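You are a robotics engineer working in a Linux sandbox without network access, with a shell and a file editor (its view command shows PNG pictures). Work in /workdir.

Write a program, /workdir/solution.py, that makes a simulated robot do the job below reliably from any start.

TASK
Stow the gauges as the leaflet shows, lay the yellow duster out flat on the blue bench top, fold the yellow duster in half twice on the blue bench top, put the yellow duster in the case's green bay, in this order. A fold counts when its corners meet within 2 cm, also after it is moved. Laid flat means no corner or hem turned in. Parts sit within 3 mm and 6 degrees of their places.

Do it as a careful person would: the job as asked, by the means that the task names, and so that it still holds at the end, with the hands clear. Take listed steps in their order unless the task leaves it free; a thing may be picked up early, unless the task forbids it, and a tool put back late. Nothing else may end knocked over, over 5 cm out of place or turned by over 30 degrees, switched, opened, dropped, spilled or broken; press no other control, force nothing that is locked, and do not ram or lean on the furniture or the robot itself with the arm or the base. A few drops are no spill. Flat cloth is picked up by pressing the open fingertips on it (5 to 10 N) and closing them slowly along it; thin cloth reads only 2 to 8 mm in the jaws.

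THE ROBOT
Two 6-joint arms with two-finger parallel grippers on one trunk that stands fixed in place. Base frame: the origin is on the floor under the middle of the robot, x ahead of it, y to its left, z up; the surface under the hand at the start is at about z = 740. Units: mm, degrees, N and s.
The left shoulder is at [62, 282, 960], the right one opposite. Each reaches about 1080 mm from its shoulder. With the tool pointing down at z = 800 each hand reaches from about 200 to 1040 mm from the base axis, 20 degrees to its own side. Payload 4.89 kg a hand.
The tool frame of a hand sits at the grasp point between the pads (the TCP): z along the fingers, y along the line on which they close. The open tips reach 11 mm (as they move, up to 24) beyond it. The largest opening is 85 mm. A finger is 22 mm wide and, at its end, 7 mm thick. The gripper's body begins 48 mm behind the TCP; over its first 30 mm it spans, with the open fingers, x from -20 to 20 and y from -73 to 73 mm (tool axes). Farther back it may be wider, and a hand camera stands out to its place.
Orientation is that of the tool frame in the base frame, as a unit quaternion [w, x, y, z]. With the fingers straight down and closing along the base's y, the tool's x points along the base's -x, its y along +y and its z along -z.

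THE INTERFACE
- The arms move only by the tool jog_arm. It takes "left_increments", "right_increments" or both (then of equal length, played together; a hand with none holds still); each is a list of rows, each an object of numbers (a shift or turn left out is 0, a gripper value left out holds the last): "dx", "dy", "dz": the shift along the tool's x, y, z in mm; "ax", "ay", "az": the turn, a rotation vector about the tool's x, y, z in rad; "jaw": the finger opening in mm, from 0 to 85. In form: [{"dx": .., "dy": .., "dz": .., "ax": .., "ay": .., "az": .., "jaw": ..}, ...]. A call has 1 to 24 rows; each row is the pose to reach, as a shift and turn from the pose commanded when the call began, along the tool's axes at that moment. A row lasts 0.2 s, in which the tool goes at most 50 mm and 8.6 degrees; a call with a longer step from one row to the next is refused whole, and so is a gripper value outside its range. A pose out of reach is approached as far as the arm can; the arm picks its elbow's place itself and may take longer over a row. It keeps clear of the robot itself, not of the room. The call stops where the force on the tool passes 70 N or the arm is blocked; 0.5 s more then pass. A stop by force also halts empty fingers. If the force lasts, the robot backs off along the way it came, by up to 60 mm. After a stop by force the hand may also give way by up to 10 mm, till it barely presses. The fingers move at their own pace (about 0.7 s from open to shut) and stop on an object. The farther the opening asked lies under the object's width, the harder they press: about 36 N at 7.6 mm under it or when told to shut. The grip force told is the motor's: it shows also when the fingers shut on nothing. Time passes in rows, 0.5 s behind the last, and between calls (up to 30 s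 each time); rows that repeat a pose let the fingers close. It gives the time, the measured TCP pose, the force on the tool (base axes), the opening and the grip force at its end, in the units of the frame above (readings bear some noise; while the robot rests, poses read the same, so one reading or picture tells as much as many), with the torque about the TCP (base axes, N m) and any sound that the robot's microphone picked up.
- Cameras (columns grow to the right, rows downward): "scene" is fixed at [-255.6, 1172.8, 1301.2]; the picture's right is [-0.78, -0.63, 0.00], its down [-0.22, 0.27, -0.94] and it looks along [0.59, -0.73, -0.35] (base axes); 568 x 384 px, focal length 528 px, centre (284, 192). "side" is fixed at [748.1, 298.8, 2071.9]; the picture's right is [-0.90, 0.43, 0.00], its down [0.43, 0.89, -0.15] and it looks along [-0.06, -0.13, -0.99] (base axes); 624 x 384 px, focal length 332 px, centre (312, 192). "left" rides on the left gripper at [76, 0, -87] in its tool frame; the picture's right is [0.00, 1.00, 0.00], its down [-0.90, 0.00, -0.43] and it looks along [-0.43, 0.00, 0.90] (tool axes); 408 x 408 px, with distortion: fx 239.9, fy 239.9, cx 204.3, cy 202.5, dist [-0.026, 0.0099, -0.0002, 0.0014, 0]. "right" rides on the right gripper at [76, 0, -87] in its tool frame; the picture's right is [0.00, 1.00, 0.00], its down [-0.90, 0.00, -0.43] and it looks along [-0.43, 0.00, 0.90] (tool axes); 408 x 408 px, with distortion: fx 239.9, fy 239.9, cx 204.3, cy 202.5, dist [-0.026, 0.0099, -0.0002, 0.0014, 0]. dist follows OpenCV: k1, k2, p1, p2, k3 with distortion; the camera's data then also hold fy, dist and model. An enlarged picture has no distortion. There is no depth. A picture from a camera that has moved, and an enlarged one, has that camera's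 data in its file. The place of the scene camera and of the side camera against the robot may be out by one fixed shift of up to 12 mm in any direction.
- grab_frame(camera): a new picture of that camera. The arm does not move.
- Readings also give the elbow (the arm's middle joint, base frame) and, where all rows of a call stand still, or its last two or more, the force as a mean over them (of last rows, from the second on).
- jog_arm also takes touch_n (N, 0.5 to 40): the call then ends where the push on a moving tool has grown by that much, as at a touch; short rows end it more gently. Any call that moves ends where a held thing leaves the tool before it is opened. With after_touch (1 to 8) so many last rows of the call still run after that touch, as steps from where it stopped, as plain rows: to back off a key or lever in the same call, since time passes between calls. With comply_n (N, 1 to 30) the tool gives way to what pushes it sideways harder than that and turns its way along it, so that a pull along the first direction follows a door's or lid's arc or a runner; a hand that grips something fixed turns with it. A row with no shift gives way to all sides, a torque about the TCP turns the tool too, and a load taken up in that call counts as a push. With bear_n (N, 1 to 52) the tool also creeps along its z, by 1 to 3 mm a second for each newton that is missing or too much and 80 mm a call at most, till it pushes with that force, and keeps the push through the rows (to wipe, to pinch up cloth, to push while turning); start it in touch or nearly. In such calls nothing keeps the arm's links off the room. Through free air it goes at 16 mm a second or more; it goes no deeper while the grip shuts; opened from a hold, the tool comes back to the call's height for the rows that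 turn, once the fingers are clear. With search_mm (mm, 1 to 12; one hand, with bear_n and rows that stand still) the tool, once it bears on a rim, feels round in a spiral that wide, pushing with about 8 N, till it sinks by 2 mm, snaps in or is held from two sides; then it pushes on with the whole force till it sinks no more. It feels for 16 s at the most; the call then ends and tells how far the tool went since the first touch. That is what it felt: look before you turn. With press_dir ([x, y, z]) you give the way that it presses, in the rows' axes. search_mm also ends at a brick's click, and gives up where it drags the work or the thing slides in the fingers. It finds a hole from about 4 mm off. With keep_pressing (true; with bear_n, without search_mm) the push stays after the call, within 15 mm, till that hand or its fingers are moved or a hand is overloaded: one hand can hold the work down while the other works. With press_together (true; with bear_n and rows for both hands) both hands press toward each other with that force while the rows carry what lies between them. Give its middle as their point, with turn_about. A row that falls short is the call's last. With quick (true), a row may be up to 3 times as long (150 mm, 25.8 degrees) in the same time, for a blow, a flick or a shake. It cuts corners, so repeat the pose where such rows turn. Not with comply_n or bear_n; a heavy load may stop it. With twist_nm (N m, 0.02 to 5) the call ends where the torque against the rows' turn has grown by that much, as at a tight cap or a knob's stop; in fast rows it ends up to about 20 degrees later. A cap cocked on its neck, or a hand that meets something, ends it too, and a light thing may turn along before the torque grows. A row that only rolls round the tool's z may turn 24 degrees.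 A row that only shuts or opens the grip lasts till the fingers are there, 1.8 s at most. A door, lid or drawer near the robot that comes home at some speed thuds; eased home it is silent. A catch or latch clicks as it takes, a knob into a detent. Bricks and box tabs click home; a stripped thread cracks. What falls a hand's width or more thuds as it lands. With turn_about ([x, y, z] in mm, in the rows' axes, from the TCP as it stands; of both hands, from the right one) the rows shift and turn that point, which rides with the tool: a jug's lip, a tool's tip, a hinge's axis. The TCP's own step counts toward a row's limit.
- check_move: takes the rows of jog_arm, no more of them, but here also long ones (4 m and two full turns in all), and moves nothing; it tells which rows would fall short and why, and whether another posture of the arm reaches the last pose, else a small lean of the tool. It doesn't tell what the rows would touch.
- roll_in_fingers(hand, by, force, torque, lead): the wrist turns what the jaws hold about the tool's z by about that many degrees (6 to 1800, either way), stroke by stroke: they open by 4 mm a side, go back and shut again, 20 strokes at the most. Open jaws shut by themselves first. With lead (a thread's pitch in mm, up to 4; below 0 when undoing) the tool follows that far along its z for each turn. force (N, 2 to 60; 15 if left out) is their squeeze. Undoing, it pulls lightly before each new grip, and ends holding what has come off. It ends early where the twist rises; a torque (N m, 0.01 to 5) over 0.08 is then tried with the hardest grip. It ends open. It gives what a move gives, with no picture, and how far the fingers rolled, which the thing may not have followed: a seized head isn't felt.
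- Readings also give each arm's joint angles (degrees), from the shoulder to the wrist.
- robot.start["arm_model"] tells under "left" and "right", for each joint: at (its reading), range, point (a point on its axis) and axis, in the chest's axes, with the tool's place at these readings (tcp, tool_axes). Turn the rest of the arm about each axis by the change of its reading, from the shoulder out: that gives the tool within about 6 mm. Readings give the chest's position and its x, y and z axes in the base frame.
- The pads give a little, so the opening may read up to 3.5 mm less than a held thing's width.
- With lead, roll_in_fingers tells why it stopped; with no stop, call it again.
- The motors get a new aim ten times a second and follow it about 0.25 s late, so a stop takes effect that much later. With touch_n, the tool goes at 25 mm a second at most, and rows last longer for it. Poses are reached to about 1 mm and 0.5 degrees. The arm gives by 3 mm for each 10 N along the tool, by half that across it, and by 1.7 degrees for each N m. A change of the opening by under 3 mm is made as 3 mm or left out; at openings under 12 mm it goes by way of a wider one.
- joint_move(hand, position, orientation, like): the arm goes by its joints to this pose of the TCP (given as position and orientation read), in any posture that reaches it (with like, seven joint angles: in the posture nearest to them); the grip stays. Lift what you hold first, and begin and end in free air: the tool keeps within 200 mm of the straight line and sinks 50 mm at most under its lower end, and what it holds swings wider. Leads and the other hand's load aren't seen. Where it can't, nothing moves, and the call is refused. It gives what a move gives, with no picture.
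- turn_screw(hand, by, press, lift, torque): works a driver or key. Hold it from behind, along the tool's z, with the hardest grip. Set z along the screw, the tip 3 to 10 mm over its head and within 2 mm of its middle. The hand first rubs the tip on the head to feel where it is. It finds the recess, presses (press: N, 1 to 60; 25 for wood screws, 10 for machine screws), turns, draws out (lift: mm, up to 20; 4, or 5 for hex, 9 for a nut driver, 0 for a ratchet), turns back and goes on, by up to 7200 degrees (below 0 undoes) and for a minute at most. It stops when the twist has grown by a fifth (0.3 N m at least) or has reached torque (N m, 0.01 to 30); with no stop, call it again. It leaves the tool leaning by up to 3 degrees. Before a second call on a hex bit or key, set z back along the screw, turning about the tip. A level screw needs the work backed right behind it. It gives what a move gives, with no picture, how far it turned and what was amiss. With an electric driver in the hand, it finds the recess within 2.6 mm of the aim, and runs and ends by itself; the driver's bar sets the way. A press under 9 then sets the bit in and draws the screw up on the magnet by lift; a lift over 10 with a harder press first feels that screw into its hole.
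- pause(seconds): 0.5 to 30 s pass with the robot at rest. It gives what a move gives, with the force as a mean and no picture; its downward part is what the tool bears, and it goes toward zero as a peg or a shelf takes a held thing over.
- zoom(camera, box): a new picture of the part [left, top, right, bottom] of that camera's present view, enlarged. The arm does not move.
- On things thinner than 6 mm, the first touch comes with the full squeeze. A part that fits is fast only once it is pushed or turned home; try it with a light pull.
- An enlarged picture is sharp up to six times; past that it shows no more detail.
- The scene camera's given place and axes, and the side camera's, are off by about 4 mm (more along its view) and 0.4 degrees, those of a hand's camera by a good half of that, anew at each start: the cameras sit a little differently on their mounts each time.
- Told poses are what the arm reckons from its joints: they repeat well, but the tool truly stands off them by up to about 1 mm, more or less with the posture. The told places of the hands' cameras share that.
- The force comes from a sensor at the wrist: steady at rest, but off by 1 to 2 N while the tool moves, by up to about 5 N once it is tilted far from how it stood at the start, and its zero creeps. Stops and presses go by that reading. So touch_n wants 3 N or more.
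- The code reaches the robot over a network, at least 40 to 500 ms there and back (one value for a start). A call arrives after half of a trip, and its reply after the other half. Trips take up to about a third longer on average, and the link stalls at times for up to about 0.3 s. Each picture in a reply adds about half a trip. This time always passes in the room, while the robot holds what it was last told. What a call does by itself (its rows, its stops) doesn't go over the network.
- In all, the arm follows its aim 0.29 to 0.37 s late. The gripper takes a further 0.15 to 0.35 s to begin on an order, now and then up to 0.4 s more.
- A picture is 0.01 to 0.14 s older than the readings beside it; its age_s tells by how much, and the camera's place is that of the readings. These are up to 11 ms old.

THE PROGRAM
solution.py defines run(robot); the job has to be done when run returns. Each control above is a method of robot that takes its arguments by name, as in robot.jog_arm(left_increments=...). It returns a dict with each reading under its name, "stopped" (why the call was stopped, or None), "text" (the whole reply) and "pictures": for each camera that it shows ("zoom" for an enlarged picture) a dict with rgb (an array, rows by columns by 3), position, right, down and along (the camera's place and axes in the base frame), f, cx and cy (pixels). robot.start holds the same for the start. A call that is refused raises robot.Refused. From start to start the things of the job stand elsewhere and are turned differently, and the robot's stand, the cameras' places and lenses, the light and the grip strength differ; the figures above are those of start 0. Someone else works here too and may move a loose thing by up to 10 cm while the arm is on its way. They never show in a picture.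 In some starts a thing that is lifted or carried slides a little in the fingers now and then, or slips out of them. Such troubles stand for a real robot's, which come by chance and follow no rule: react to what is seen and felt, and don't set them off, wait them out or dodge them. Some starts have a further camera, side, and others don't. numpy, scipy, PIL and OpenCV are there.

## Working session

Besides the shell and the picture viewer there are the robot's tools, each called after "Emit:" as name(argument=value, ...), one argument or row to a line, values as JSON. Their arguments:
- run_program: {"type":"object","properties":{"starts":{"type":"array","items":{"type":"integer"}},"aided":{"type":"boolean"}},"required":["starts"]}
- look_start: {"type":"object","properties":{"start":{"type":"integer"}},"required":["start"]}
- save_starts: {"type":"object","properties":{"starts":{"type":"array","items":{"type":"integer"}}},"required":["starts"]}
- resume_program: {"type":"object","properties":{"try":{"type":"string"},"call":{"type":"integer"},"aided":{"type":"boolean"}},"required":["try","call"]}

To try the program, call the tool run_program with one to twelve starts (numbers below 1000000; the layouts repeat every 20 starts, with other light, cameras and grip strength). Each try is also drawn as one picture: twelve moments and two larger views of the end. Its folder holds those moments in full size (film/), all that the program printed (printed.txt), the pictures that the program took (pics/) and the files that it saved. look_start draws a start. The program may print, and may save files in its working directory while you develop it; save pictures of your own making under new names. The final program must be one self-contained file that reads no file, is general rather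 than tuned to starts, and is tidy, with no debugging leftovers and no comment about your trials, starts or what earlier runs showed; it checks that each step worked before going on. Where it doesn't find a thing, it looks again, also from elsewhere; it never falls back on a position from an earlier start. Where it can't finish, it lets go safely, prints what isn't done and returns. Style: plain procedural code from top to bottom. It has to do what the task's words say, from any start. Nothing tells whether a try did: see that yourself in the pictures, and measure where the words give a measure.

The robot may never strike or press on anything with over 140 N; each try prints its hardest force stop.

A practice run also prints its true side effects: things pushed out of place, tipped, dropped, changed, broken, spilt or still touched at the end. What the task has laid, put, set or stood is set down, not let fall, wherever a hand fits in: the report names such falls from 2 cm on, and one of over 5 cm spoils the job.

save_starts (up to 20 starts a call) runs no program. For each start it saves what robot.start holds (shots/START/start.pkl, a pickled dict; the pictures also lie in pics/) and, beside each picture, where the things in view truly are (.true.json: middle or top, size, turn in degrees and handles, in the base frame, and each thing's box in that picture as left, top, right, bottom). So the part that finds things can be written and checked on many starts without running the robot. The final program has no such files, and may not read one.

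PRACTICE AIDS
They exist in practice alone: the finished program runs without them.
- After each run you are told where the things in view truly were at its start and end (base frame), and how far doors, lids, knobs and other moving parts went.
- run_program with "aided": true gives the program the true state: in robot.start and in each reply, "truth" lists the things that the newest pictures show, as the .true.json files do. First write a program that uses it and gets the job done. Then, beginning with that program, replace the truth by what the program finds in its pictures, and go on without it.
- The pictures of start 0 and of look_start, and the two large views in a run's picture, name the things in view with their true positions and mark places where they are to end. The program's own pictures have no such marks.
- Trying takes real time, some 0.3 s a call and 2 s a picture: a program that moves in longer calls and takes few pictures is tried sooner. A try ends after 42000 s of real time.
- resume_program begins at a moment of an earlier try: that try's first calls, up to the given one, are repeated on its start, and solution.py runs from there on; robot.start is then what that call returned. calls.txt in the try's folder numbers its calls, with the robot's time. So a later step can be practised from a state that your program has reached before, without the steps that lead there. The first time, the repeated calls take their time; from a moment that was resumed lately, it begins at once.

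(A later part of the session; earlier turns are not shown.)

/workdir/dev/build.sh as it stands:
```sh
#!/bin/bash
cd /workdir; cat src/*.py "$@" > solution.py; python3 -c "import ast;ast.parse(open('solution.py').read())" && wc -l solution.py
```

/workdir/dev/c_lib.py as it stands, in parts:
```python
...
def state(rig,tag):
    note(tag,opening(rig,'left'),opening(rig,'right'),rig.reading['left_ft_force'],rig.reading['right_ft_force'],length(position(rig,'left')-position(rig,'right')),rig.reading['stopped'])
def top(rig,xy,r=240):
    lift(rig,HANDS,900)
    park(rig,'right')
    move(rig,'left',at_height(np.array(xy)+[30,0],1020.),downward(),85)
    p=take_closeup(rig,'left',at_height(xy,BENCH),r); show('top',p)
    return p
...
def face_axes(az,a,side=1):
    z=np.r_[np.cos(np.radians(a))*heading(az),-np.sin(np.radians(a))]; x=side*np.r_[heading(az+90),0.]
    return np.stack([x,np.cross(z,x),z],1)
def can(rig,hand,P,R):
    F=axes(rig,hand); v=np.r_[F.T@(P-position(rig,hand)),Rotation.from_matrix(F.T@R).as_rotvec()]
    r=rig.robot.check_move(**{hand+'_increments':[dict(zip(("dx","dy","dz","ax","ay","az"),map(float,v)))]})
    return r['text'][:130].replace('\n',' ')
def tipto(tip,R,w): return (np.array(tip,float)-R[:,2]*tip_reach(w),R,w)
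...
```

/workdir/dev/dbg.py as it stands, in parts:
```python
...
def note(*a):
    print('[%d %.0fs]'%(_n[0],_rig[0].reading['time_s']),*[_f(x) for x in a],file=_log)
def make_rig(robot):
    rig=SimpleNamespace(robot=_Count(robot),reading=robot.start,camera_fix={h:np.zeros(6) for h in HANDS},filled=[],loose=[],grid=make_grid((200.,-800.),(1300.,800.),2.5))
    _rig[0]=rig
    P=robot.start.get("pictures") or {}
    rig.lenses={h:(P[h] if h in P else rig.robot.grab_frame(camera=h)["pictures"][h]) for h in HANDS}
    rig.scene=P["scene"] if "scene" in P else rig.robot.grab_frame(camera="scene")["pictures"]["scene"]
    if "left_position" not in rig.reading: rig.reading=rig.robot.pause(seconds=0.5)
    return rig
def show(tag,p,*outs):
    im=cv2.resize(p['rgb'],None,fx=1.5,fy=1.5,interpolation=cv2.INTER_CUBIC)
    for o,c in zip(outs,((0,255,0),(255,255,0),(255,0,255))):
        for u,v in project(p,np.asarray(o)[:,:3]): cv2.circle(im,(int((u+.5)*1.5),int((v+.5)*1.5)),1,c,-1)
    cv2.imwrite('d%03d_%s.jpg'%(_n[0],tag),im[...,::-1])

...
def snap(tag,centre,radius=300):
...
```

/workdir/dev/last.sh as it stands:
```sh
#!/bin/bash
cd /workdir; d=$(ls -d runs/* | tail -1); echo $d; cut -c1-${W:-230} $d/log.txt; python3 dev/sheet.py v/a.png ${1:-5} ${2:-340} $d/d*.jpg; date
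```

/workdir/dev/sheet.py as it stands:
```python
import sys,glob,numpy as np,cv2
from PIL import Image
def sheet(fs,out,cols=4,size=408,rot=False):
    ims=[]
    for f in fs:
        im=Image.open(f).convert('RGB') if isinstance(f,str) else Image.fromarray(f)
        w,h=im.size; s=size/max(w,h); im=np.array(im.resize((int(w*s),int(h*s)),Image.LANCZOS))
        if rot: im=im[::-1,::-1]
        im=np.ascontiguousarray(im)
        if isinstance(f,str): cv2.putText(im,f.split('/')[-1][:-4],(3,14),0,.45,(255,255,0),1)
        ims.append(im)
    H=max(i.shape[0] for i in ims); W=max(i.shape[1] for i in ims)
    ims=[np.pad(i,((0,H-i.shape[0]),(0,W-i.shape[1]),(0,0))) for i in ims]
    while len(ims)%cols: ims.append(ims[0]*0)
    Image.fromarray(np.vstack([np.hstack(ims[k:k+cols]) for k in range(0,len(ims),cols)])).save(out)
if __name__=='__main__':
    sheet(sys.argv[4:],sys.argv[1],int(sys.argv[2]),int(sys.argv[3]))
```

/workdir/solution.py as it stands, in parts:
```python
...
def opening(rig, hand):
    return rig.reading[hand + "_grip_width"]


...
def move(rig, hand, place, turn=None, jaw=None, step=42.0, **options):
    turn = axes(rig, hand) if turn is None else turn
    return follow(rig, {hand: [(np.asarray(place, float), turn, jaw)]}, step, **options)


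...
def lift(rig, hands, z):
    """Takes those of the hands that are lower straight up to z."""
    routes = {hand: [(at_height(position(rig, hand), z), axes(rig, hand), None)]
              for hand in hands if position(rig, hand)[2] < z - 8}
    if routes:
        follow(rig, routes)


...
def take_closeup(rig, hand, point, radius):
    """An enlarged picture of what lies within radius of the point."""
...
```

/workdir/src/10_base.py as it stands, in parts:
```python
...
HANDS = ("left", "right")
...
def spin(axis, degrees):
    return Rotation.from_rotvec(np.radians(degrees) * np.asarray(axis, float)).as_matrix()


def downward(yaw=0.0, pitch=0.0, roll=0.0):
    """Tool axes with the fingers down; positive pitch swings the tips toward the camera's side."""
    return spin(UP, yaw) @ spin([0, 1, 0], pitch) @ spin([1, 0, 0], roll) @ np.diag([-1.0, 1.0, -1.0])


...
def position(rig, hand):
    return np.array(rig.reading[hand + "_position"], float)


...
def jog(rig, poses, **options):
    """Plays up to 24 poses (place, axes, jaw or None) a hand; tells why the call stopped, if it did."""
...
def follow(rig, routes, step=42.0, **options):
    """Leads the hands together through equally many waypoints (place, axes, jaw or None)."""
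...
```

View /workdir/v/a.png

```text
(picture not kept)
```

```bash
cd /workdir
cat > dev/c1.py <<'EOF'
def run(robot):
    rig=make_rig(robot)
    X=431.; front=310; span=52.
    Y={'left':234.,'right':138.}; R={'left':downward(-90,-8),'right':downward(90,-8)}
    def T(x,z,ang=0,w=0,wide=0): return {h:tipto((x,Y[h]+(wide if h=='left' else -wide),z),spin([0,1,0],ang)@R[h],w) for h in HANDS}
    def go(pts,step=20,**o):
        r=follow(rig,{h:[p[h] for p in pts] for h in HANDS},step,**o); note('go',*[position(rig,h)-pts[-1][h][0] for h in HANDS],r)
    go([T(X,900,0,span,100),T(X,830,0,span),T(X,762,0,span)],35)
    go([T(X,748,0,span)],5)
    jog(rig,{h:[T(X,748,0,span)[h]]*6 for h in HANDS},bear_n=14.); state(rig,'pressed')
    Q={h:position(rig,h) for h in HANDS}
    jog(rig,{h:[(Q[h],R[h],w) for w in [span]+list(np.arange(span-4,-0.1,-4))+[0,0]] for h in HANDS},bear_n=14.); state(rig,'shut')
    go([T(X,765)],10); state(rig,'up')
    go([T(X,925)],15); snap('hang',(X,186,850),130)
    go([T(front-55,925,10),T(front-55,845,20)]); snap('edge',(front,186,780),130)
    go([T(front,840,35),T(front+80,830,45)],15); snap('a',(front+30,186,780),130)
    go([T(front+160,795,45),T(front+220,756,45)],15); snap('b',(front+160,186,760),130)
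    jog(rig,{h:[T(front+220+w/4,756+w/4,45,w)[h] for w in (8,12,16,20,20,20)] for h in HANDS})
    go([T(front+270,775,45,20),T(front+280,830,45,20),T(front+230,950,0,85,80)],20)
    snap('free',(front+160,186,760),130)
    top(rig,(front+160,186),130)
EOF
dev/build.sh dev/dbg.py dev/c_lib.py dev/c1.py
```

```text
1140 solution.py
```

Emit:
resume_program(
  try="023_start42",
  call=290,
  aided=true,
)

```text
start 42: the program ran to its end; ended at 626 s after 23 calls; force stops 0; side effects: none; picture: runs/030_start42/film.png
truly, at the start (base frame, mm): small setting ring middle [357.0, -471.0, 748.0], turned 126.0 degrees; small master plug middle [652.0, -37.0, 762.0], turned -32.0 degrees; middle setting ring middle [677.0, -417.0, 748.0], turned -143.0 degrees; middle master plug middle [782.0, 44.0, 762.0], turned 101.0 degrees; large setting ring middle [460.0, -417.0, 748.0], turned -4.0 degrees; large master plug middle [658.0, 90.0, 762.0], turned -133.0 degrees; small vee block middle [746.0, -66.0, 755.0], turned -91.0 degrees; small vee block middle [555.0, -51.0, 755.0], turned 112.0 degrees; cylinder square middle [484.0, -98.0, 763.0], turned 71.0 degrees; yellow duster middle [455.0, 289.0, 756.0], its own corners [[487.0, 356.0, 741.0], [539.0, 242.0, 749.0], [470.0, 154.0, 741.0], [343.0, 365.0, 741.0]], 42% lying open; blue bench top top [650.0, -60.0, 740.0], turned -90.0 degrees; case's green bay top [443.0, -270.0, 750.0], turned -90.0 degrees; wooden case middle [515.0, -270.0, 757.0], turned -90.0 degrees
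truly, at the end (base frame, mm): small setting ring middle [564.0, -202.0, 770.0], turned 125.0 degrees; small master plug middle [659.0, -205.0, 772.0], turned -31.0 degrees; middle setting ring middle [563.0, -262.0, 770.0], turned -145.0 degrees; middle master plug middle [659.0, -266.0, 772.0], turned 102.0 degrees; large setting ring middle [563.0, -328.0, 770.0], turned -5.0 degrees; large master plug middle [659.0, -329.0, 772.0], turned -134.0 degrees; small vee block middle [613.0, -232.0, 765.0], turned 90.0 degrees; small vee block middle [613.0, -300.0, 765.0], turned -91.0 degrees; cylinder square middle [612.0, -345.0, 773.0], turned 69.0 degrees; yellow duster middle [479.0, 183.0, 746.0], its own corners [[418.0, 253.0, 748.0], [416.0, 238.0, 741.0], [408.0, 247.0, 742.0], [407.0, 247.0, 747.0]], 25% lying open; blue bench top top [650.0, -60.0, 740.0], turned -90.0 degrees; case's green bay top [440.0, -266.0, 750.0], turned -90.0 degrees; wooden case middle [511.0, -266.0, 757.0], turned -90.0 degrees
```

```bash
cd /workdir && dev/last.sh 6 300
```

```text
runs/030_start42
[5 580s] go [ 0.2  -0.76  0.32] [0.4  0.46 0.92] None
[6 582s] go [-0.3   0.54  0.12] [-0.7  -0.24 -0.08] None
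[7 584s] pressed 52.8 53.1 [-1.4, 2.0, 13.9] [-0.1, -2.8, 14.3] 99.1 None
[8 594s] shut 4.8 3.2 [-4.1, 1.0, 28.1] [0.7, -1.1, 14.3] 98.3 None
[9 595s] go [-0.9  -0.12 -4.85] [-0.7  -0.38 -6.55] None
[9 595s] up 4.8 2.4 [0.3, -2.5, 0.0] [1.8, 2.0, -0.6] 102.91 None
[10 599s] go [ 0.4   0.78 -0.15] [ 0.    0.12 -0.05] None
[11 599s] TRUTH hang {'centre': [435.0, 185.0, 870.0], 'top_z': 949.0, 'own_corners': [[408.0, 239.0, 805.0], [458.0, 235.0, 807.0], [437.0, 243.0, 796.0], [407.0, 244.0, 800.0]], 'lies_open': 0.11}
[12 603s] go [-0.39 -0.82  0.08] [ 0.31 -0.88  1.18] None
[13 603s] TRUTH edge {'centre': [254.0, 185.0, 790.0], 'top_z': 868.0, 'own_corners': [[218.0, 240.0, 731.0], [268.0, 237.0, 722.0], [260.0, 247.0, 716.0], [225.0, 242.0, 721.0]], 'lies_open': 0.11}
[14 607s] go [0.48 0.48 0.38] [-0.42 -0.38 -0.82] None
[15 607s] TRUTH a {'centre': [362.0, 187.0, 783.0], 'top_z': 845.0, 'own_corners': [[334.0, 255.0, 748.0], [326.0, 245.0, 741.0], [318.0, 255.0, 742.0], [318.0, 254.0, 746.0]], 'lies_open': 0.18}
[16 610s] go [-0.42 -0.62 -1.12] [-0.32  0.32 -0.02] None
[17 610s] TRUTH b {'centre': [476.0, 184.0, 747.0], 'top_z': 772.0, 'own_corners': [[417.0, 253.0, 747.0], [414.0, 238.0, 741.0], [406.0, 247.0, 742.0], [405.0, 247.0, 748.0]], 'lies_open': 0.25}
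[19 617s] go [-0.2   0.57 -0.27] [-0.3  -0.07  0.03] None
[20 617s] TRUTH free {'centre': [479.0, 183.0, 746.0], 'top_z': 770.0, 'own_corners': [[418.0, 253.0, 748.0], [416.0, 238.0, 741.0], [408.0, 247.0, 742.0], [407.0, 247.0, 747.0]], 'lies_open': 0.25}
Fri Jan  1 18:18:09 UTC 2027
```

View /workdir/v/a.png

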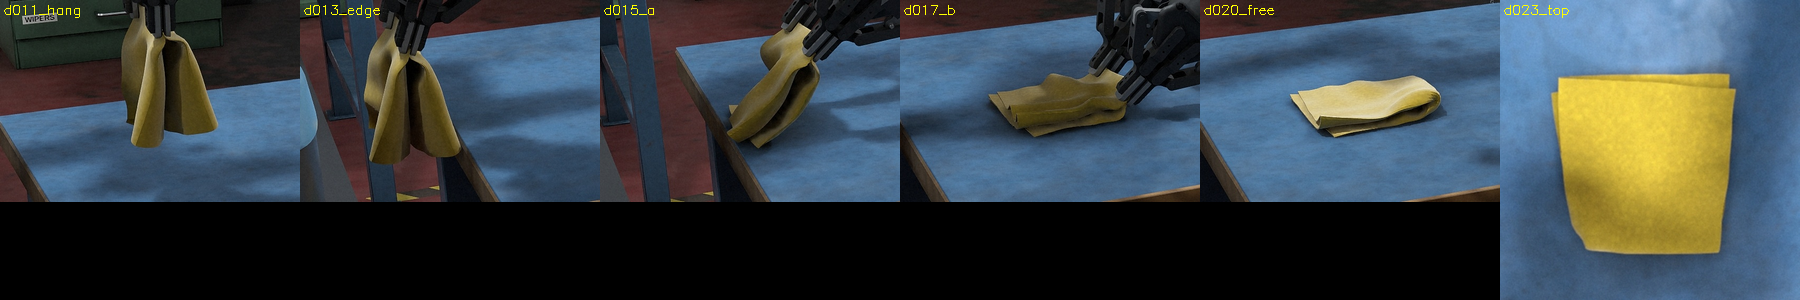

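```bash
cd /workdir
tail -1 runs/030_start42/calls.txt
cat > dev/c1.py <<'EOF'
def run(robot):
    rig=make_rig(robot)
    hand='right'; span=52.; Y=185.; pin=508.; bay=np.array([440.,-266.])
    move(rig,'left',[600,500,1040.],downward())
    R=downward(90)
    def T(x,y,z,w=0,ang=0): return tipto((x,y,z),spin([0,1,0],ang)@R,w)
    follow(rig,{hand:[T(pin+26,Y,900,span),T(pin+26,Y,780,span)]})
    follow(rig,{hand:[T(pin+26,Y,751,span)]},6)
    jog(rig,{hand:[T(pin+26,Y,751,span)]*5},bear_n=8.); note('pressed',position(rig,hand),rig.reading[hand+'_ft_force'])
    snap('down',(pin,Y,760),90)
    Q=position(rig,hand)
    jog(rig,{hand:[(Q-np.array([(span-w)/2,0,0]),R,w) for w in [span]+list(np.arange(span-4,-0.1,-4))+[0,0]]},bear_n=8.)
    note('shut',position(rig,hand),opening(rig,hand),rig.reading[hand+'_ft_force']); snap('shut',(pin,Y,760),90)
    follow(rig,{hand:[T(pin,Y,790),T(pin-20,Y,900)]},12); note(opening(rig,hand)); snap('hang',(pin-20,Y,840),110)
    x,y=bay
    follow(rig,{hand:[T(x-125,y,900),T(x-125,y,830)]},25); snap('wall',(x-60,y,790),120)
    follow(rig,{hand:[T(x-70,y,825),T(x-20,y,800),T(x+25,y,775),T(x+30,y,762)]},10); snap('in',(x,y,770),120)
    jog(rig,{hand:[T(x+30,y,762)]*4},bear_n=4.)
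    Q=position(rig,hand)
    jog(rig,{hand:[(Q+np.array([w/2,0,0]),R,w) for w in list(np.arange(4,48.1,4))+[48]]},bear_n=4.)
    lift(rig,[hand],900); snap('free',(x,y,760),120)
    move(rig,hand,[x+30,y,980],downward(),85); show('top',take_closeup(rig,hand,np.array([x,y,750]),120))
EOF
dev/build.sh dev/dbg.py dev/c_lib.py dev/c1.py
```

```text
313 625.5 s zoom
1141 solution.py
```

Emit:
resume_program(
  try="030_start42",
  call=313,
  aided=true,
)

```text
start 42: the program ran to its end; ended at 673 s after 22 calls; force stops 0; side effects: none; picture: runs/031_start42/film.png
truly, at the start (base frame, mm): small setting ring middle [357.0, -471.0, 748.0], turned 126.0 degrees; small master plug middle [652.0, -37.0, 762.0], turned -32.0 degrees; middle setting ring middle [677.0, -417.0, 748.0], turned -143.0 degrees; middle master plug middle [782.0, 44.0, 762.0], turned 101.0 degrees; large setting ring middle [460.0, -417.0, 748.0], turned -4.0 degrees; large master plug middle [658.0, 90.0, 762.0], turned -133.0 degrees; small vee block middle [746.0, -66.0, 755.0], turned -91.0 degrees; small vee block middle [555.0, -51.0, 755.0], turned 112.0 degrees; cylinder square middle [484.0, -98.0, 763.0], turned 71.0 degrees; yellow duster middle [455.0, 289.0, 756.0], its own corners [[487.0, 356.0, 741.0], [539.0, 242.0, 749.0], [470.0, 154.0, 741.0], [343.0, 365.0, 741.0]], 42% lying open; blue bench top top [650.0, -60.0, 740.0], turned -90.0 degrees; case's green bay top [443.0, -270.0, 750.0], turned -90.0 degrees; wooden case middle [515.0, -270.0, 757.0], turned -90.0 degrees
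truly, at the end (base frame, mm): small setting ring middle [564.0, -202.0, 770.0], turned 125.0 degrees; small master plug middle [659.0, -205.0, 772.0], turned -31.0 degrees; middle setting ring middle [563.0, -262.0, 770.0], turned -145.0 degrees; middle master plug middle [659.0, -266.0, 772.0], turned 102.0 degrees; large setting ring middle [563.0, -328.0, 770.0], turned -5.0 degrees; large master plug middle [659.0, -329.0, 772.0], turned -134.0 degrees; small vee block middle [613.0, -232.0, 765.0], turned 90.0 degrees; small vee block middle [613.0, -300.0, 765.0], turned -91.0 degrees; cylinder square middle [612.0, -345.0, 773.0], turned 69.0 degrees; yellow duster middle [424.0, -264.0, 756.0], its own corners [[406.0, -174.0, 768.0], [368.0, -201.0, 751.0], [358.0, -196.0, 752.0], [354.0, -200.0, 759.0]], 27% lying open; blue bench top top [650.0, -60.0, 740.0], turned -90.0 degrees; case's green bay top [440.0, -266.0, 750.0], turned -90.0 degrees; wooden case middle [511.0, -266.0, 757.0], turned -90.0 degrees
```

```bash
cd /workdir && dev/last.sh 4 360
```

```text
runs/031_start42
[7 639s] pressed [534.8 185.1 763.1] [0.7, -1.0, 8.5]
[8 639s] TRUTH down {'centre': [480.0, 183.0, 745.0], 'top_z': 770.0, 'own_corners': [[418.0, 253.0, 748.0], [416.0, 238.0, 741.0], [408.0, 247.0, 742.0], [407.0, 247.0, 747.0]], 'lies_open': 0.25}
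[9 644s] shut [509.4 185.2 767.1] 4.0 [3.6, -0.7, 8.4]
[10 644s] TRUTH shut {'centre': [467.0, 191.0, 746.0], 'top_z': 770.0, 'own_corners': [[431.0, 273.0, 748.0], [423.0, 258.0, 741.0], [412.0, 267.0, 742.0], [410.0, 266.0, 749.0]], 'lies_open': 0.22}
[11 648s] 3.5
[12 648s] TRUTH hang {'centre': [482.0, 190.0, 846.0], 'top_z': 918.0, 'own_corners': [[468.0, 285.0, 840.0], [494.0, 245.0, 779.0], [484.0, 252.0, 775.0], [459.0, 245.0, 780.0]], 'lies_open': 0.09}
[14 654s] TRUTH wall {'centre': [313.0, -264.0, 787.0], 'top_z': 852.0, 'own_corners': [[304.0, -167.0, 772.0], [324.0, -213.0, 741.0], [316.0, -203.0, 741.0], [279.0, -207.0, 715.0]], 'lies_open': 0.13}
[16 660s] TRUTH in {'centre': [421.0, -264.0, 758.0], 'top_z': 787.0, 'own_corners': [[405.0, -174.0, 766.0], [366.0, -200.0, 751.0], [356.0, -195.0, 752.0], [353.0, -198.0, 762.0]], 'lies_open': 0.25}
[20 668s] TRUTH free {'centre': [424.0, -264.0, 756.0], 'top_z': 782.0, 'own_corners': [[406.0, -174.0, 768.0], [368.0, -201.0, 751.0], [358.0, -196.0, 752.0], [354.0, -200.0, 759.0]], 'lies_open': 0.27}
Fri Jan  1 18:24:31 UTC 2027
```

View /workdir/v/a.png

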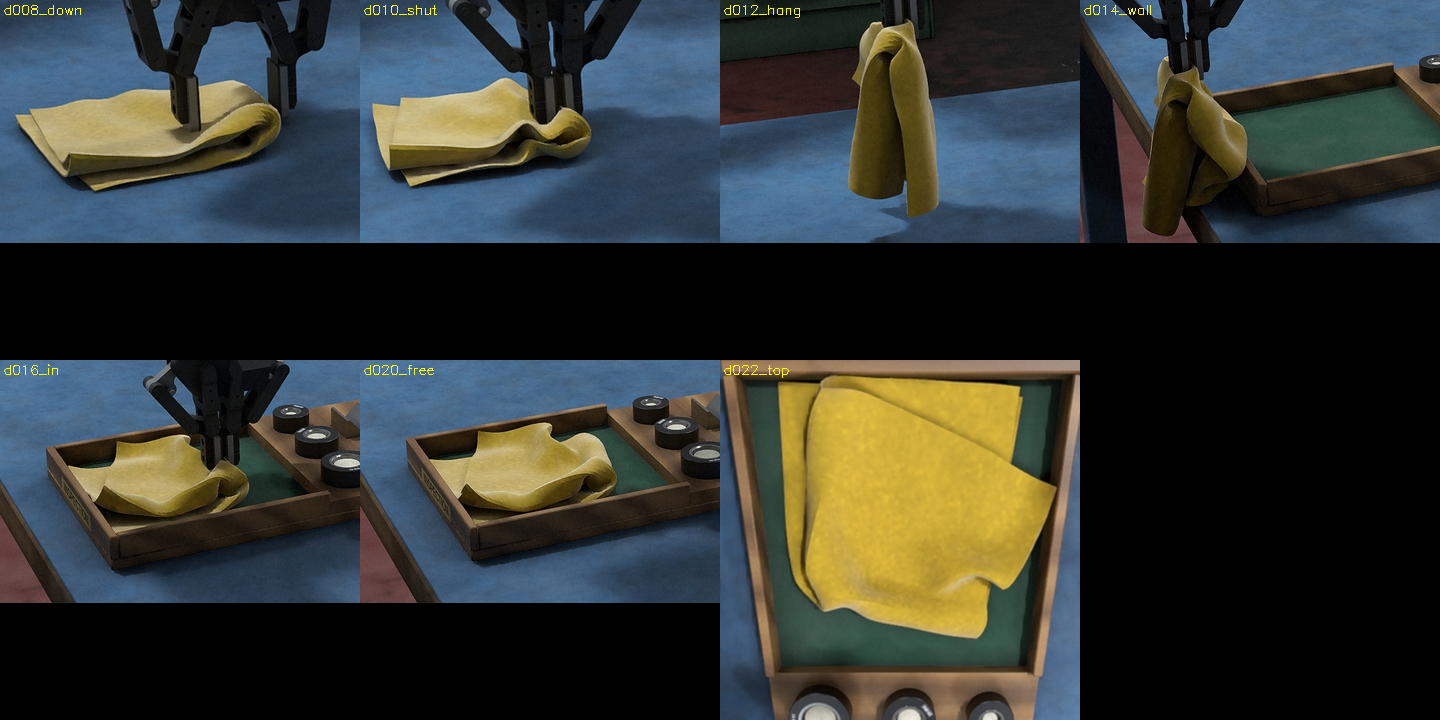

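```bash
cd /workdir
cat > dev/c1.py <<'EOF'
def run(robot):
    rig=make_rig(robot)
    front=310; M=10.
    Y={'left':M+48,'right':M-48}; R={'left':downward(-90,-8),'right':downward(90,-8)}
    def T(x,z,ang=0,w=0,wide=0): return {h:tipto((x,Y[h]+(wide if h=='left' else -wide),z),spin([0,1,0],ang)@R[h],w) for h in HANDS}
    def go(pts,step=20,**o):
        r=follow(rig,{h:[p[h] for p in pts] for h in HANDS},step,**o); note('go',*[position(rig,h)-pts[-1][h][0] for h in HANDS],r)
    go([T(front-55,925,10),T(front-55,845,20)])
    E=front+104
    go([T(front,840,35),T(front+50,815,45),T(E-15,778,45),T(E,756,45)],15); snap('b',(front+40,M,760),110)
    jog(rig,{h:[T(E+w/4,756+w/4,45,w)[h] for w in (8,12,16,20,20,20)] for h in HANDS})
    go([T(E+50,775,45,20),T(E+60,830,45,20),T(E+10,950,0,85,80)],20)
    snap('free',(front+40,M,760),110)
    move(rig,'left',[600,500,1040.],downward())
    hand='right'; a=45; F=face_axes(0,a,-1)
    def U(x,y,z,ang,w): return tipto((x,y,z),spin([0,1,0],ang-a)@F,w)
    for aa in (45,35,25): note(aa,can(rig,hand,*U(front-40,M,741,aa,44)[:2]))
    note(follow(rig,{hand:[U(front-20,M,850,60,50),U(front-45,M,760,a,50),U(front-40,M,738,a,50)]}),position(rig,hand)-U(front-40,M,738,a,50)[0])
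    follow(rig,{hand:[U(front-4,M,741,a,50)]},8)
    snap('open',(front,M,750),70)
    jog(rig,{hand:[U(front-4,M,741+(50-w)/14,a,w) for w in list(np.arange(44,-0.1,-4))+[0,0]]})
    note('shut',opening(rig,hand),rig.reading[hand+'_ft_force'])
    snap('shut',(front,M,750),70)
    follow(rig,{hand:[U(front,M,790,a+10,0),U(front+30,M,905,90,0)]},15); note(opening(rig,hand)); snap('hang',(front+30,M,840),110)
    x,y=440.,-266.
    follow(rig,{hand:[U(x-90,y,920,90,0),U(x-60,y,880,100,0),U(x-10,y,845,115,0)]},20); snap('wall',(x-30,y,790),120)
    follow(rig,{hand:[U(x+35,y,800,120,0),U(x+58,y,768,120,0)]},10); snap('in',(x,y,770),120)
    jog(rig,{hand:[U(x+58+w/4,y,768+w/4,120,w) for w in (8,12,16,16,16)]})
    follow(rig,{hand:[U(x+85,y,800,120,16),U(x+85,y,880,100,16)]},12); snap('free',(x,y,760),120)
    move(rig,hand,[x+30,y,980],downward(),85); show('top',take_closeup(rig,hand,np.array([x,y,750]),120))
EOF
dev/build.sh dev/dbg.py dev/c_lib.py dev/c1.py; grep -n "^30[012] " runs/030_start42/calls.txt
```

```text
1149 solution.py
300:300 598.6 s jog_arm
301:301 599.0 s zoom
302:302 602.9 s jog_arm
```

Emit:
resume_program(
  try="030_start42",
  call=301,
  aided=true,
)

```text
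start 42: the program ran to its end; ended at 661 s after 29 calls; force stops 0; side effects: none; picture: runs/032_start42/film.png
truly, at the start (base frame, mm): small setting ring middle [357.0, -471.0, 748.0], turned 126.0 degrees; small master plug middle [652.0, -37.0, 762.0], turned -32.0 degrees; middle setting ring middle [677.0, -417.0, 748.0], turned -143.0 degrees; middle master plug middle [782.0, 44.0, 762.0], turned 101.0 degrees; large setting ring middle [460.0, -417.0, 748.0], turned -4.0 degrees; large master plug middle [658.0, 90.0, 762.0], turned -133.0 degrees; small vee block middle [746.0, -66.0, 755.0], turned -91.0 degrees; small vee block middle [555.0, -51.0, 755.0], turned 112.0 degrees; cylinder square middle [484.0, -98.0, 763.0], turned 71.0 degrees; yellow duster middle [455.0, 289.0, 756.0], its own corners [[487.0, 356.0, 741.0], [539.0, 242.0, 749.0], [470.0, 154.0, 741.0], [343.0, 365.0, 741.0]], 42% lying open; blue bench top top [650.0, -60.0, 740.0], turned -90.0 degrees; case's green bay top [443.0, -270.0, 750.0], turned -90.0 degrees; wooden case middle [515.0, -270.0, 757.0], turned -90.0 degrees
truly, at the end (base frame, mm): small setting ring middle [564.0, -202.0, 770.0], turned 125.0 degrees; small master plug middle [659.0, -205.0, 772.0], turned -31.0 degrees; middle setting ring middle [563.0, -262.0, 770.0], turned -145.0 degrees; middle master plug middle [659.0, -266.0, 772.0], turned 102.0 degrees; large setting ring middle [563.0, -328.0, 770.0], turned -5.0 degrees; large master plug middle [659.0, -329.0, 772.0], turned -134.0 degrees; small vee block middle [613.0, -232.0, 765.0], turned 90.0 degrees; small vee block middle [613.0, -300.0, 765.0], turned -91.0 degrees; cylinder square middle [612.0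, -345.0, 773.0], turned 69.0 degrees; yellow duster middle [429.0, -264.0, 758.0], its own corners [[522.0, -203.0, 751.0], [316.0, -210.0, 756.0], [516.0, -211.0, 756.0], [523.0, -208.0, 753.0]], 32% lying open; blue bench top top [650.0, -60.0, 740.0], turned -90.0 degrees; case's green bay top [440.0, -266.0, 750.0], turned -90.0 degrees; wooden case middle [511.0, -266.0, 757.0], turned -90.0 degrees
```

```bash
cd /workdir && dev/last.sh 5 340
```

```text
runs/032_start42
[4 605s] go [ 0.41 -0.12  0.98] [ 0.31 -0.78  1.38] None
[5 610s] go [ 0.48 -0.62 -0.12] [-0.12 -0.78 -0.92] None
[6 610s] TRUTH b {'centre': [362.0, 8.0, 747.0], 'top_z': 771.0, 'own_corners': [[303.0, 78.0, 749.0], [301.0, 62.0, 741.0], [292.0, 72.0, 742.0], [291.0, 70.0, 748.0]], 'lies_open': 0.25}
[8 616s] go [0.7  1.27 0.33] [ 0.3  -0.47 -0.77] None
[9 616s] TRUTH free {'centre': [365.0, 6.0, 746.0], 'top_z': 771.0, 'own_corners': [[302.0, 76.0, 750.0], [301.0, 60.0, 741.0], [292.0, 70.0, 742.0], [291.0, 68.0, 747.0]], 'lies_open': 0.28}
[11 620s] 45 right hand would fall short: row 1 (row 1: the arm would meet the robot's body; short by 31.0 mm and 5.0 degrees; no clear posture
[12 620s] 35 right hand would fall short: row 1 (row 1: the arm would meet the robot's body; short by 44.0 mm and 8.0 degrees; no clear posture
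[13 620s] 25 right hand would fall short: row 1 (row 1: the arm would meet the robot's body; short by 48.0 mm and 10.0 degrees; no clear postur
[14 624s] None [ 2.21 -0.1  47.39]
[16 627s] TRUTH open {'centre': [365.0, 6.0, 746.0], 'top_z': 771.0, 'own_corners': [[302.0, 76.0, 750.0], [301.0, 60.0, 741.0], [292.0, 70.0, 742.0], [291.0, 68.0, 747.0]], 'lies_open': 0.28}
[17 636s] shut 4.8 [1.9, -0.2, 6.8]
[18 636s] TRUTH shut {'centre': [361.0, 6.0, 746.0], 'top_z': 771.0, 'own_corners': [[302.0, 76.0, 757.0], [298.0, 60.0, 741.0], [289.0, 69.0, 745.0], [292.0, 67.0, 757.0]], 'lies_open': 0.26}
[19 640s] 4.0
[20 640s] TRUTH hang {'centre': [341.0, 12.0, 826.0], 'top_z': 916.0, 'own_corners': [[361.0, 71.0, 907.0], [280.0, 95.0, 742.0], [329.0, 65.0, 912.0], [357.0, 63.0, 915.0]], 'lies_open': 0.15}
[22 646s] TRUTH wall {'centre': [391.0, -268.0, 788.0], 'top_z': 856.0, 'own_corners': [[475.0, -226.0, 835.0], [261.0, -233.0, 745.0], [445.0, -210.0, 847.0], [463.0, -227.0, 841.0]], 'lies_open': 0.23}
[24 650s] TRUTH in {'centre': [428.0, -264.0, 761.0], 'top_z': 793.0, 'own_corners': [[522.0, -207.0, 757.0], [316.0, -210.0, 758.0], [511.0, -209.0, 771.0], [520.0, -214.0, 768.0]], 'lies_open': 0.3}
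[27 656s] TRUTH free {'centre': [429.0, -264.0, 758.0], 'top_z': 793.0, 'own_corners': [[522.0, -203.0, 751.0], [316.0, -210.0, 756.0], [516.0, -211.0, 756.0], [523.0, -208.0, 753.0]], 'lies_open': 0.32}
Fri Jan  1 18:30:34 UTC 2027
```

View /workdir/v/a.png

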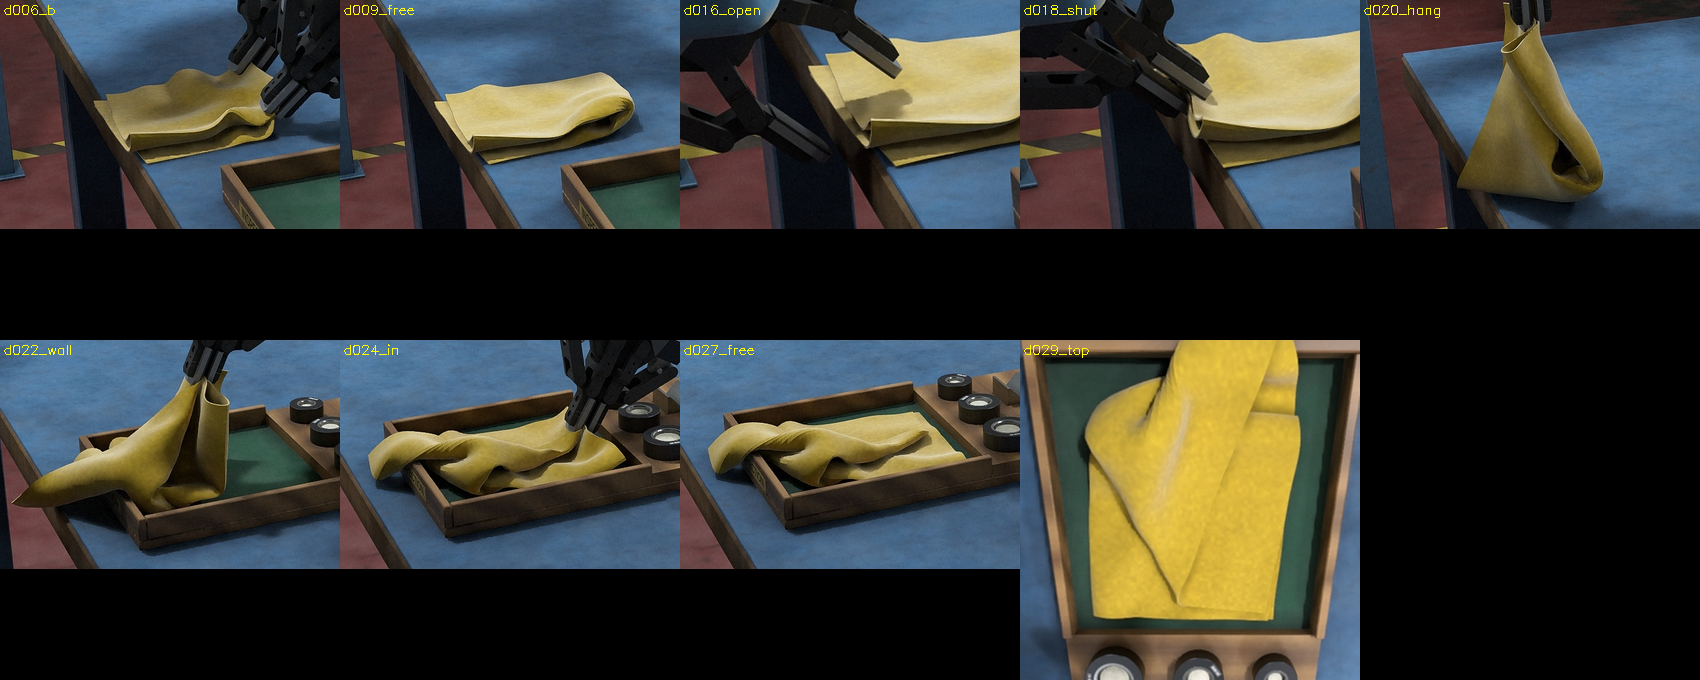

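```bash
cd /workdir
cat > dev/c1.py <<'EOF'
def run(robot):
    rig=make_rig(robot)
    front=310; M=185.
    move(rig,'left',[600,550,1040.],downward())
    hand='right'; R=downward()
    follow(rig,{hand:[tipto((585,M,900),R,70),tipto((585,M,770),R,70)]})
    follow(rig,{hand:[tipto((585,M,741),R,70)]},6)
    follow(rig,{hand:[tipto((500,M,741),R,70)]},10); t=snap('push',(430,M,750),110)
    C=np.array(t['own_corners']); x=500-(C[:2,0].mean()-(front-27))
    follow(rig,{hand:[tipto((x,M,741),R,70)]},10); note(rig.reading[hand+'_ft_force'])
    follow(rig,{hand:[tipto((x+25,M,745),R,70),tipto((x+25,M,850),R,70)]},20); snap('pushed',(front+40,M,750),100)
    a=50; F=face_axes(0,a,-1)
    def U(x,y,z,ang,w): return tipto((x,y,z),spin([0,1,0],ang-a)@F,w)
    G=np.array([front-4,M,741.]); d=F[:,2]
    note(follow(rig,{hand:[U(front+20,M,880,75,60),U(*(G-60*d),a,60)]}),position(rig,hand)-U(*(G-60*d),a,60)[0])
    note(follow(rig,{hand:[U(*G,a,60)]},10),position(rig,hand)-U(*G,a,60)[0])
    snap('open',(front,M,750),70)
    jog(rig,{hand:[U(front-4,M,741+(60-w)/14,a,w) for w in list(np.arange(54,-0.1,-6))+[0,0]]})
    note('shut',opening(rig,hand),rig.reading[hand+'_ft_force'])
    snap('shut',(front,M,750),70)
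    follow(rig,{hand:[U(front,M,790,a+10,0),U(front+30,M,905,90,0)]},15); note(opening(rig,hand)); snap('hang',(front+30,M,840),110)
    x,y=440.,-266.
    follow(rig,{hand:[U(x-90,y,920,90,0),U(x-60,y,880,100,0),U(x-10,y,845,115,0)]},20); snap('wall',(x-30,y,790),120)
    follow(rig,{hand:[U(x+30,y,800,120,0),U(x+48,y,768,120,0)]},10); snap('in',(x,y,770),120)
    jog(rig,{hand:[U(x+48+w/4,y,768+w/4,120,w) for w in (8,12,16,16,16)]})
    follow(rig,{hand:[U(x+80,y,800,120,16),U(x+80,y,880,100,16)]},12); snap('free',(x,y,760),120)
    move(rig,hand,[x+30,y,980],downward(),85); show('top',take_closeup(rig,hand,np.array([x,y,750]),120))
EOF
dev/build.sh dev/dbg.py dev/c_lib.py dev/c1.py
```

```text
1146 solution.py
```

Emit:
resume_program(
  try="030_start42",
  call=313,
  aided=true,
)

```text
start 42: the program crashed; ended at 653 s after 15 calls; force stops 0; side effects: none; picture: runs/033_start42/film.png
truly, at the start (base frame, mm): small setting ring middle [357.0, -471.0, 748.0], turned 126.0 degrees; small master plug middle [652.0, -37.0, 762.0], turned -32.0 degrees; middle setting ring middle [677.0, -417.0, 748.0], turned -143.0 degrees; middle master plug middle [782.0, 44.0, 762.0], turned 101.0 degrees; large setting ring middle [460.0, -417.0, 748.0], turned -4.0 degrees; large master plug middle [658.0, 90.0, 762.0], turned -133.0 degrees; small vee block middle [746.0, -66.0, 755.0], turned -91.0 degrees; small vee block middle [555.0, -51.0, 755.0], turned 112.0 degrees; cylinder square middle [484.0, -98.0, 763.0], turned 71.0 degrees; yellow duster middle [455.0, 289.0, 756.0], its own corners [[487.0, 356.0, 741.0], [539.0, 242.0, 749.0], [470.0, 154.0, 741.0], [343.0, 365.0, 741.0]], 42% lying open; blue bench top top [650.0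, -60.0, 740.0], turned -90.0 degrees; case's green bay top [443.0, -270.0, 750.0], turned -90.0 degrees; wooden case middle [515.0, -270.0, 757.0], turned -90.0 degrees
truly, at the end (base frame, mm): small setting ring middle [564.0, -202.0, 770.0], turned 125.0 degrees; small master plug middle [659.0, -205.0, 772.0], turned -31.0 degrees; middle setting ring middle [563.0, -262.0, 770.0], turned -145.0 degrees; middle master plug middle [659.0, -266.0, 772.0], turned 102.0 degrees; large setting ring middle [563.0, -328.0, 770.0], turned -5.0 degrees; large master plug middle [659.0, -329.0, 772.0], turned -134.0 degrees; small vee block middle [613.0, -232.0, 765.0], turned 90.0 degrees; small vee block middle [613.0, -300.0, 765.0], turned -91.0 degrees; cylinder square middle [612.0, -345.0, 773.0], turned 69.0 degrees; yellow duster middle [349.0, 179.0, 745.0], its own corners [[283.0, 245.0, 746.0], [283.0, 230.0, 736.0], [275.0, 239.0, 735.0], [273.0, 238.0, 746.0]], 27% lying open; blue bench top top [650.0, -60.0, 740.0], turned -90.0 degrees; case's green bay top [440.0, -266.0, 750.0], turned -90.0 degrees
Traceback (most recent call last):
  File "solution.py", line 1137, in run
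    jog(rig,{hand:[U(front-4,M,741+(60-w)/14,a,w) for w in list(np.arange(54,-0.1,-6))+[0,0]]})
    ~~~^^^^^^^^^^^^^^^^^^^^^^^^^^^^^^^^^^^^^^^^^^^^^^^^^^^^^^^^^^^^^^^^^^^^^^^^^^^^^^^^^^^^^^^^
  File "solution.py", line 90, in jog
    rig.reading = rig.robot.jog_arm(**arguments, **options)
                  ~~~~~~~~~~~~~~~~~^^^^^^^^^^^^^^^^^^^^^^^^
  File "solution.py", line 944, in f
    return v(**kw)
Refused: row 1 steps farther than a row can; nothing moved
```

```bash
cd /workdir && dev/last.sh 5 340
```

```text
runs/033_start42
[8 640s] TRUTH push {'centre': [421.0, 178.0, 746.0], 'top_z': 771.0, 'own_corners': [[355.0, 244.0, 748.0], [355.0, 230.0, 741.0], [346.0, 238.0, 742.0], [345.0, 238.0, 747.0]], 'lies_open': 0.26}
[9 644s] [1.8, 0.2, 0.1]
[11 646s] TRUTH pushed {'centre': [349.0, 179.0, 745.0], 'top_z': 771.0, 'own_corners': [[283.0, 245.0, 746.0], [283.0, 230.0, 736.0], [275.0, 239.0, 735.0], [273.0, 238.0, 746.0]], 'lies_open': 0.27}
[12 651s] None [29.62  0.5  40.66]
[13 652s] None [-9.25  0.9  85.82]
[14 652s] TRUTH open {'centre': [349.0, 179.0, 745.0], 'top_z': 771.0, 'own_corners': [[283.0, 245.0, 746.0], [283.0, 230.0, 736.0], [275.0, 239.0, 735.0], [273.0, 238.0, 746.0]], 'lies_open': 0.27}
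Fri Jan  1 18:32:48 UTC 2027
```

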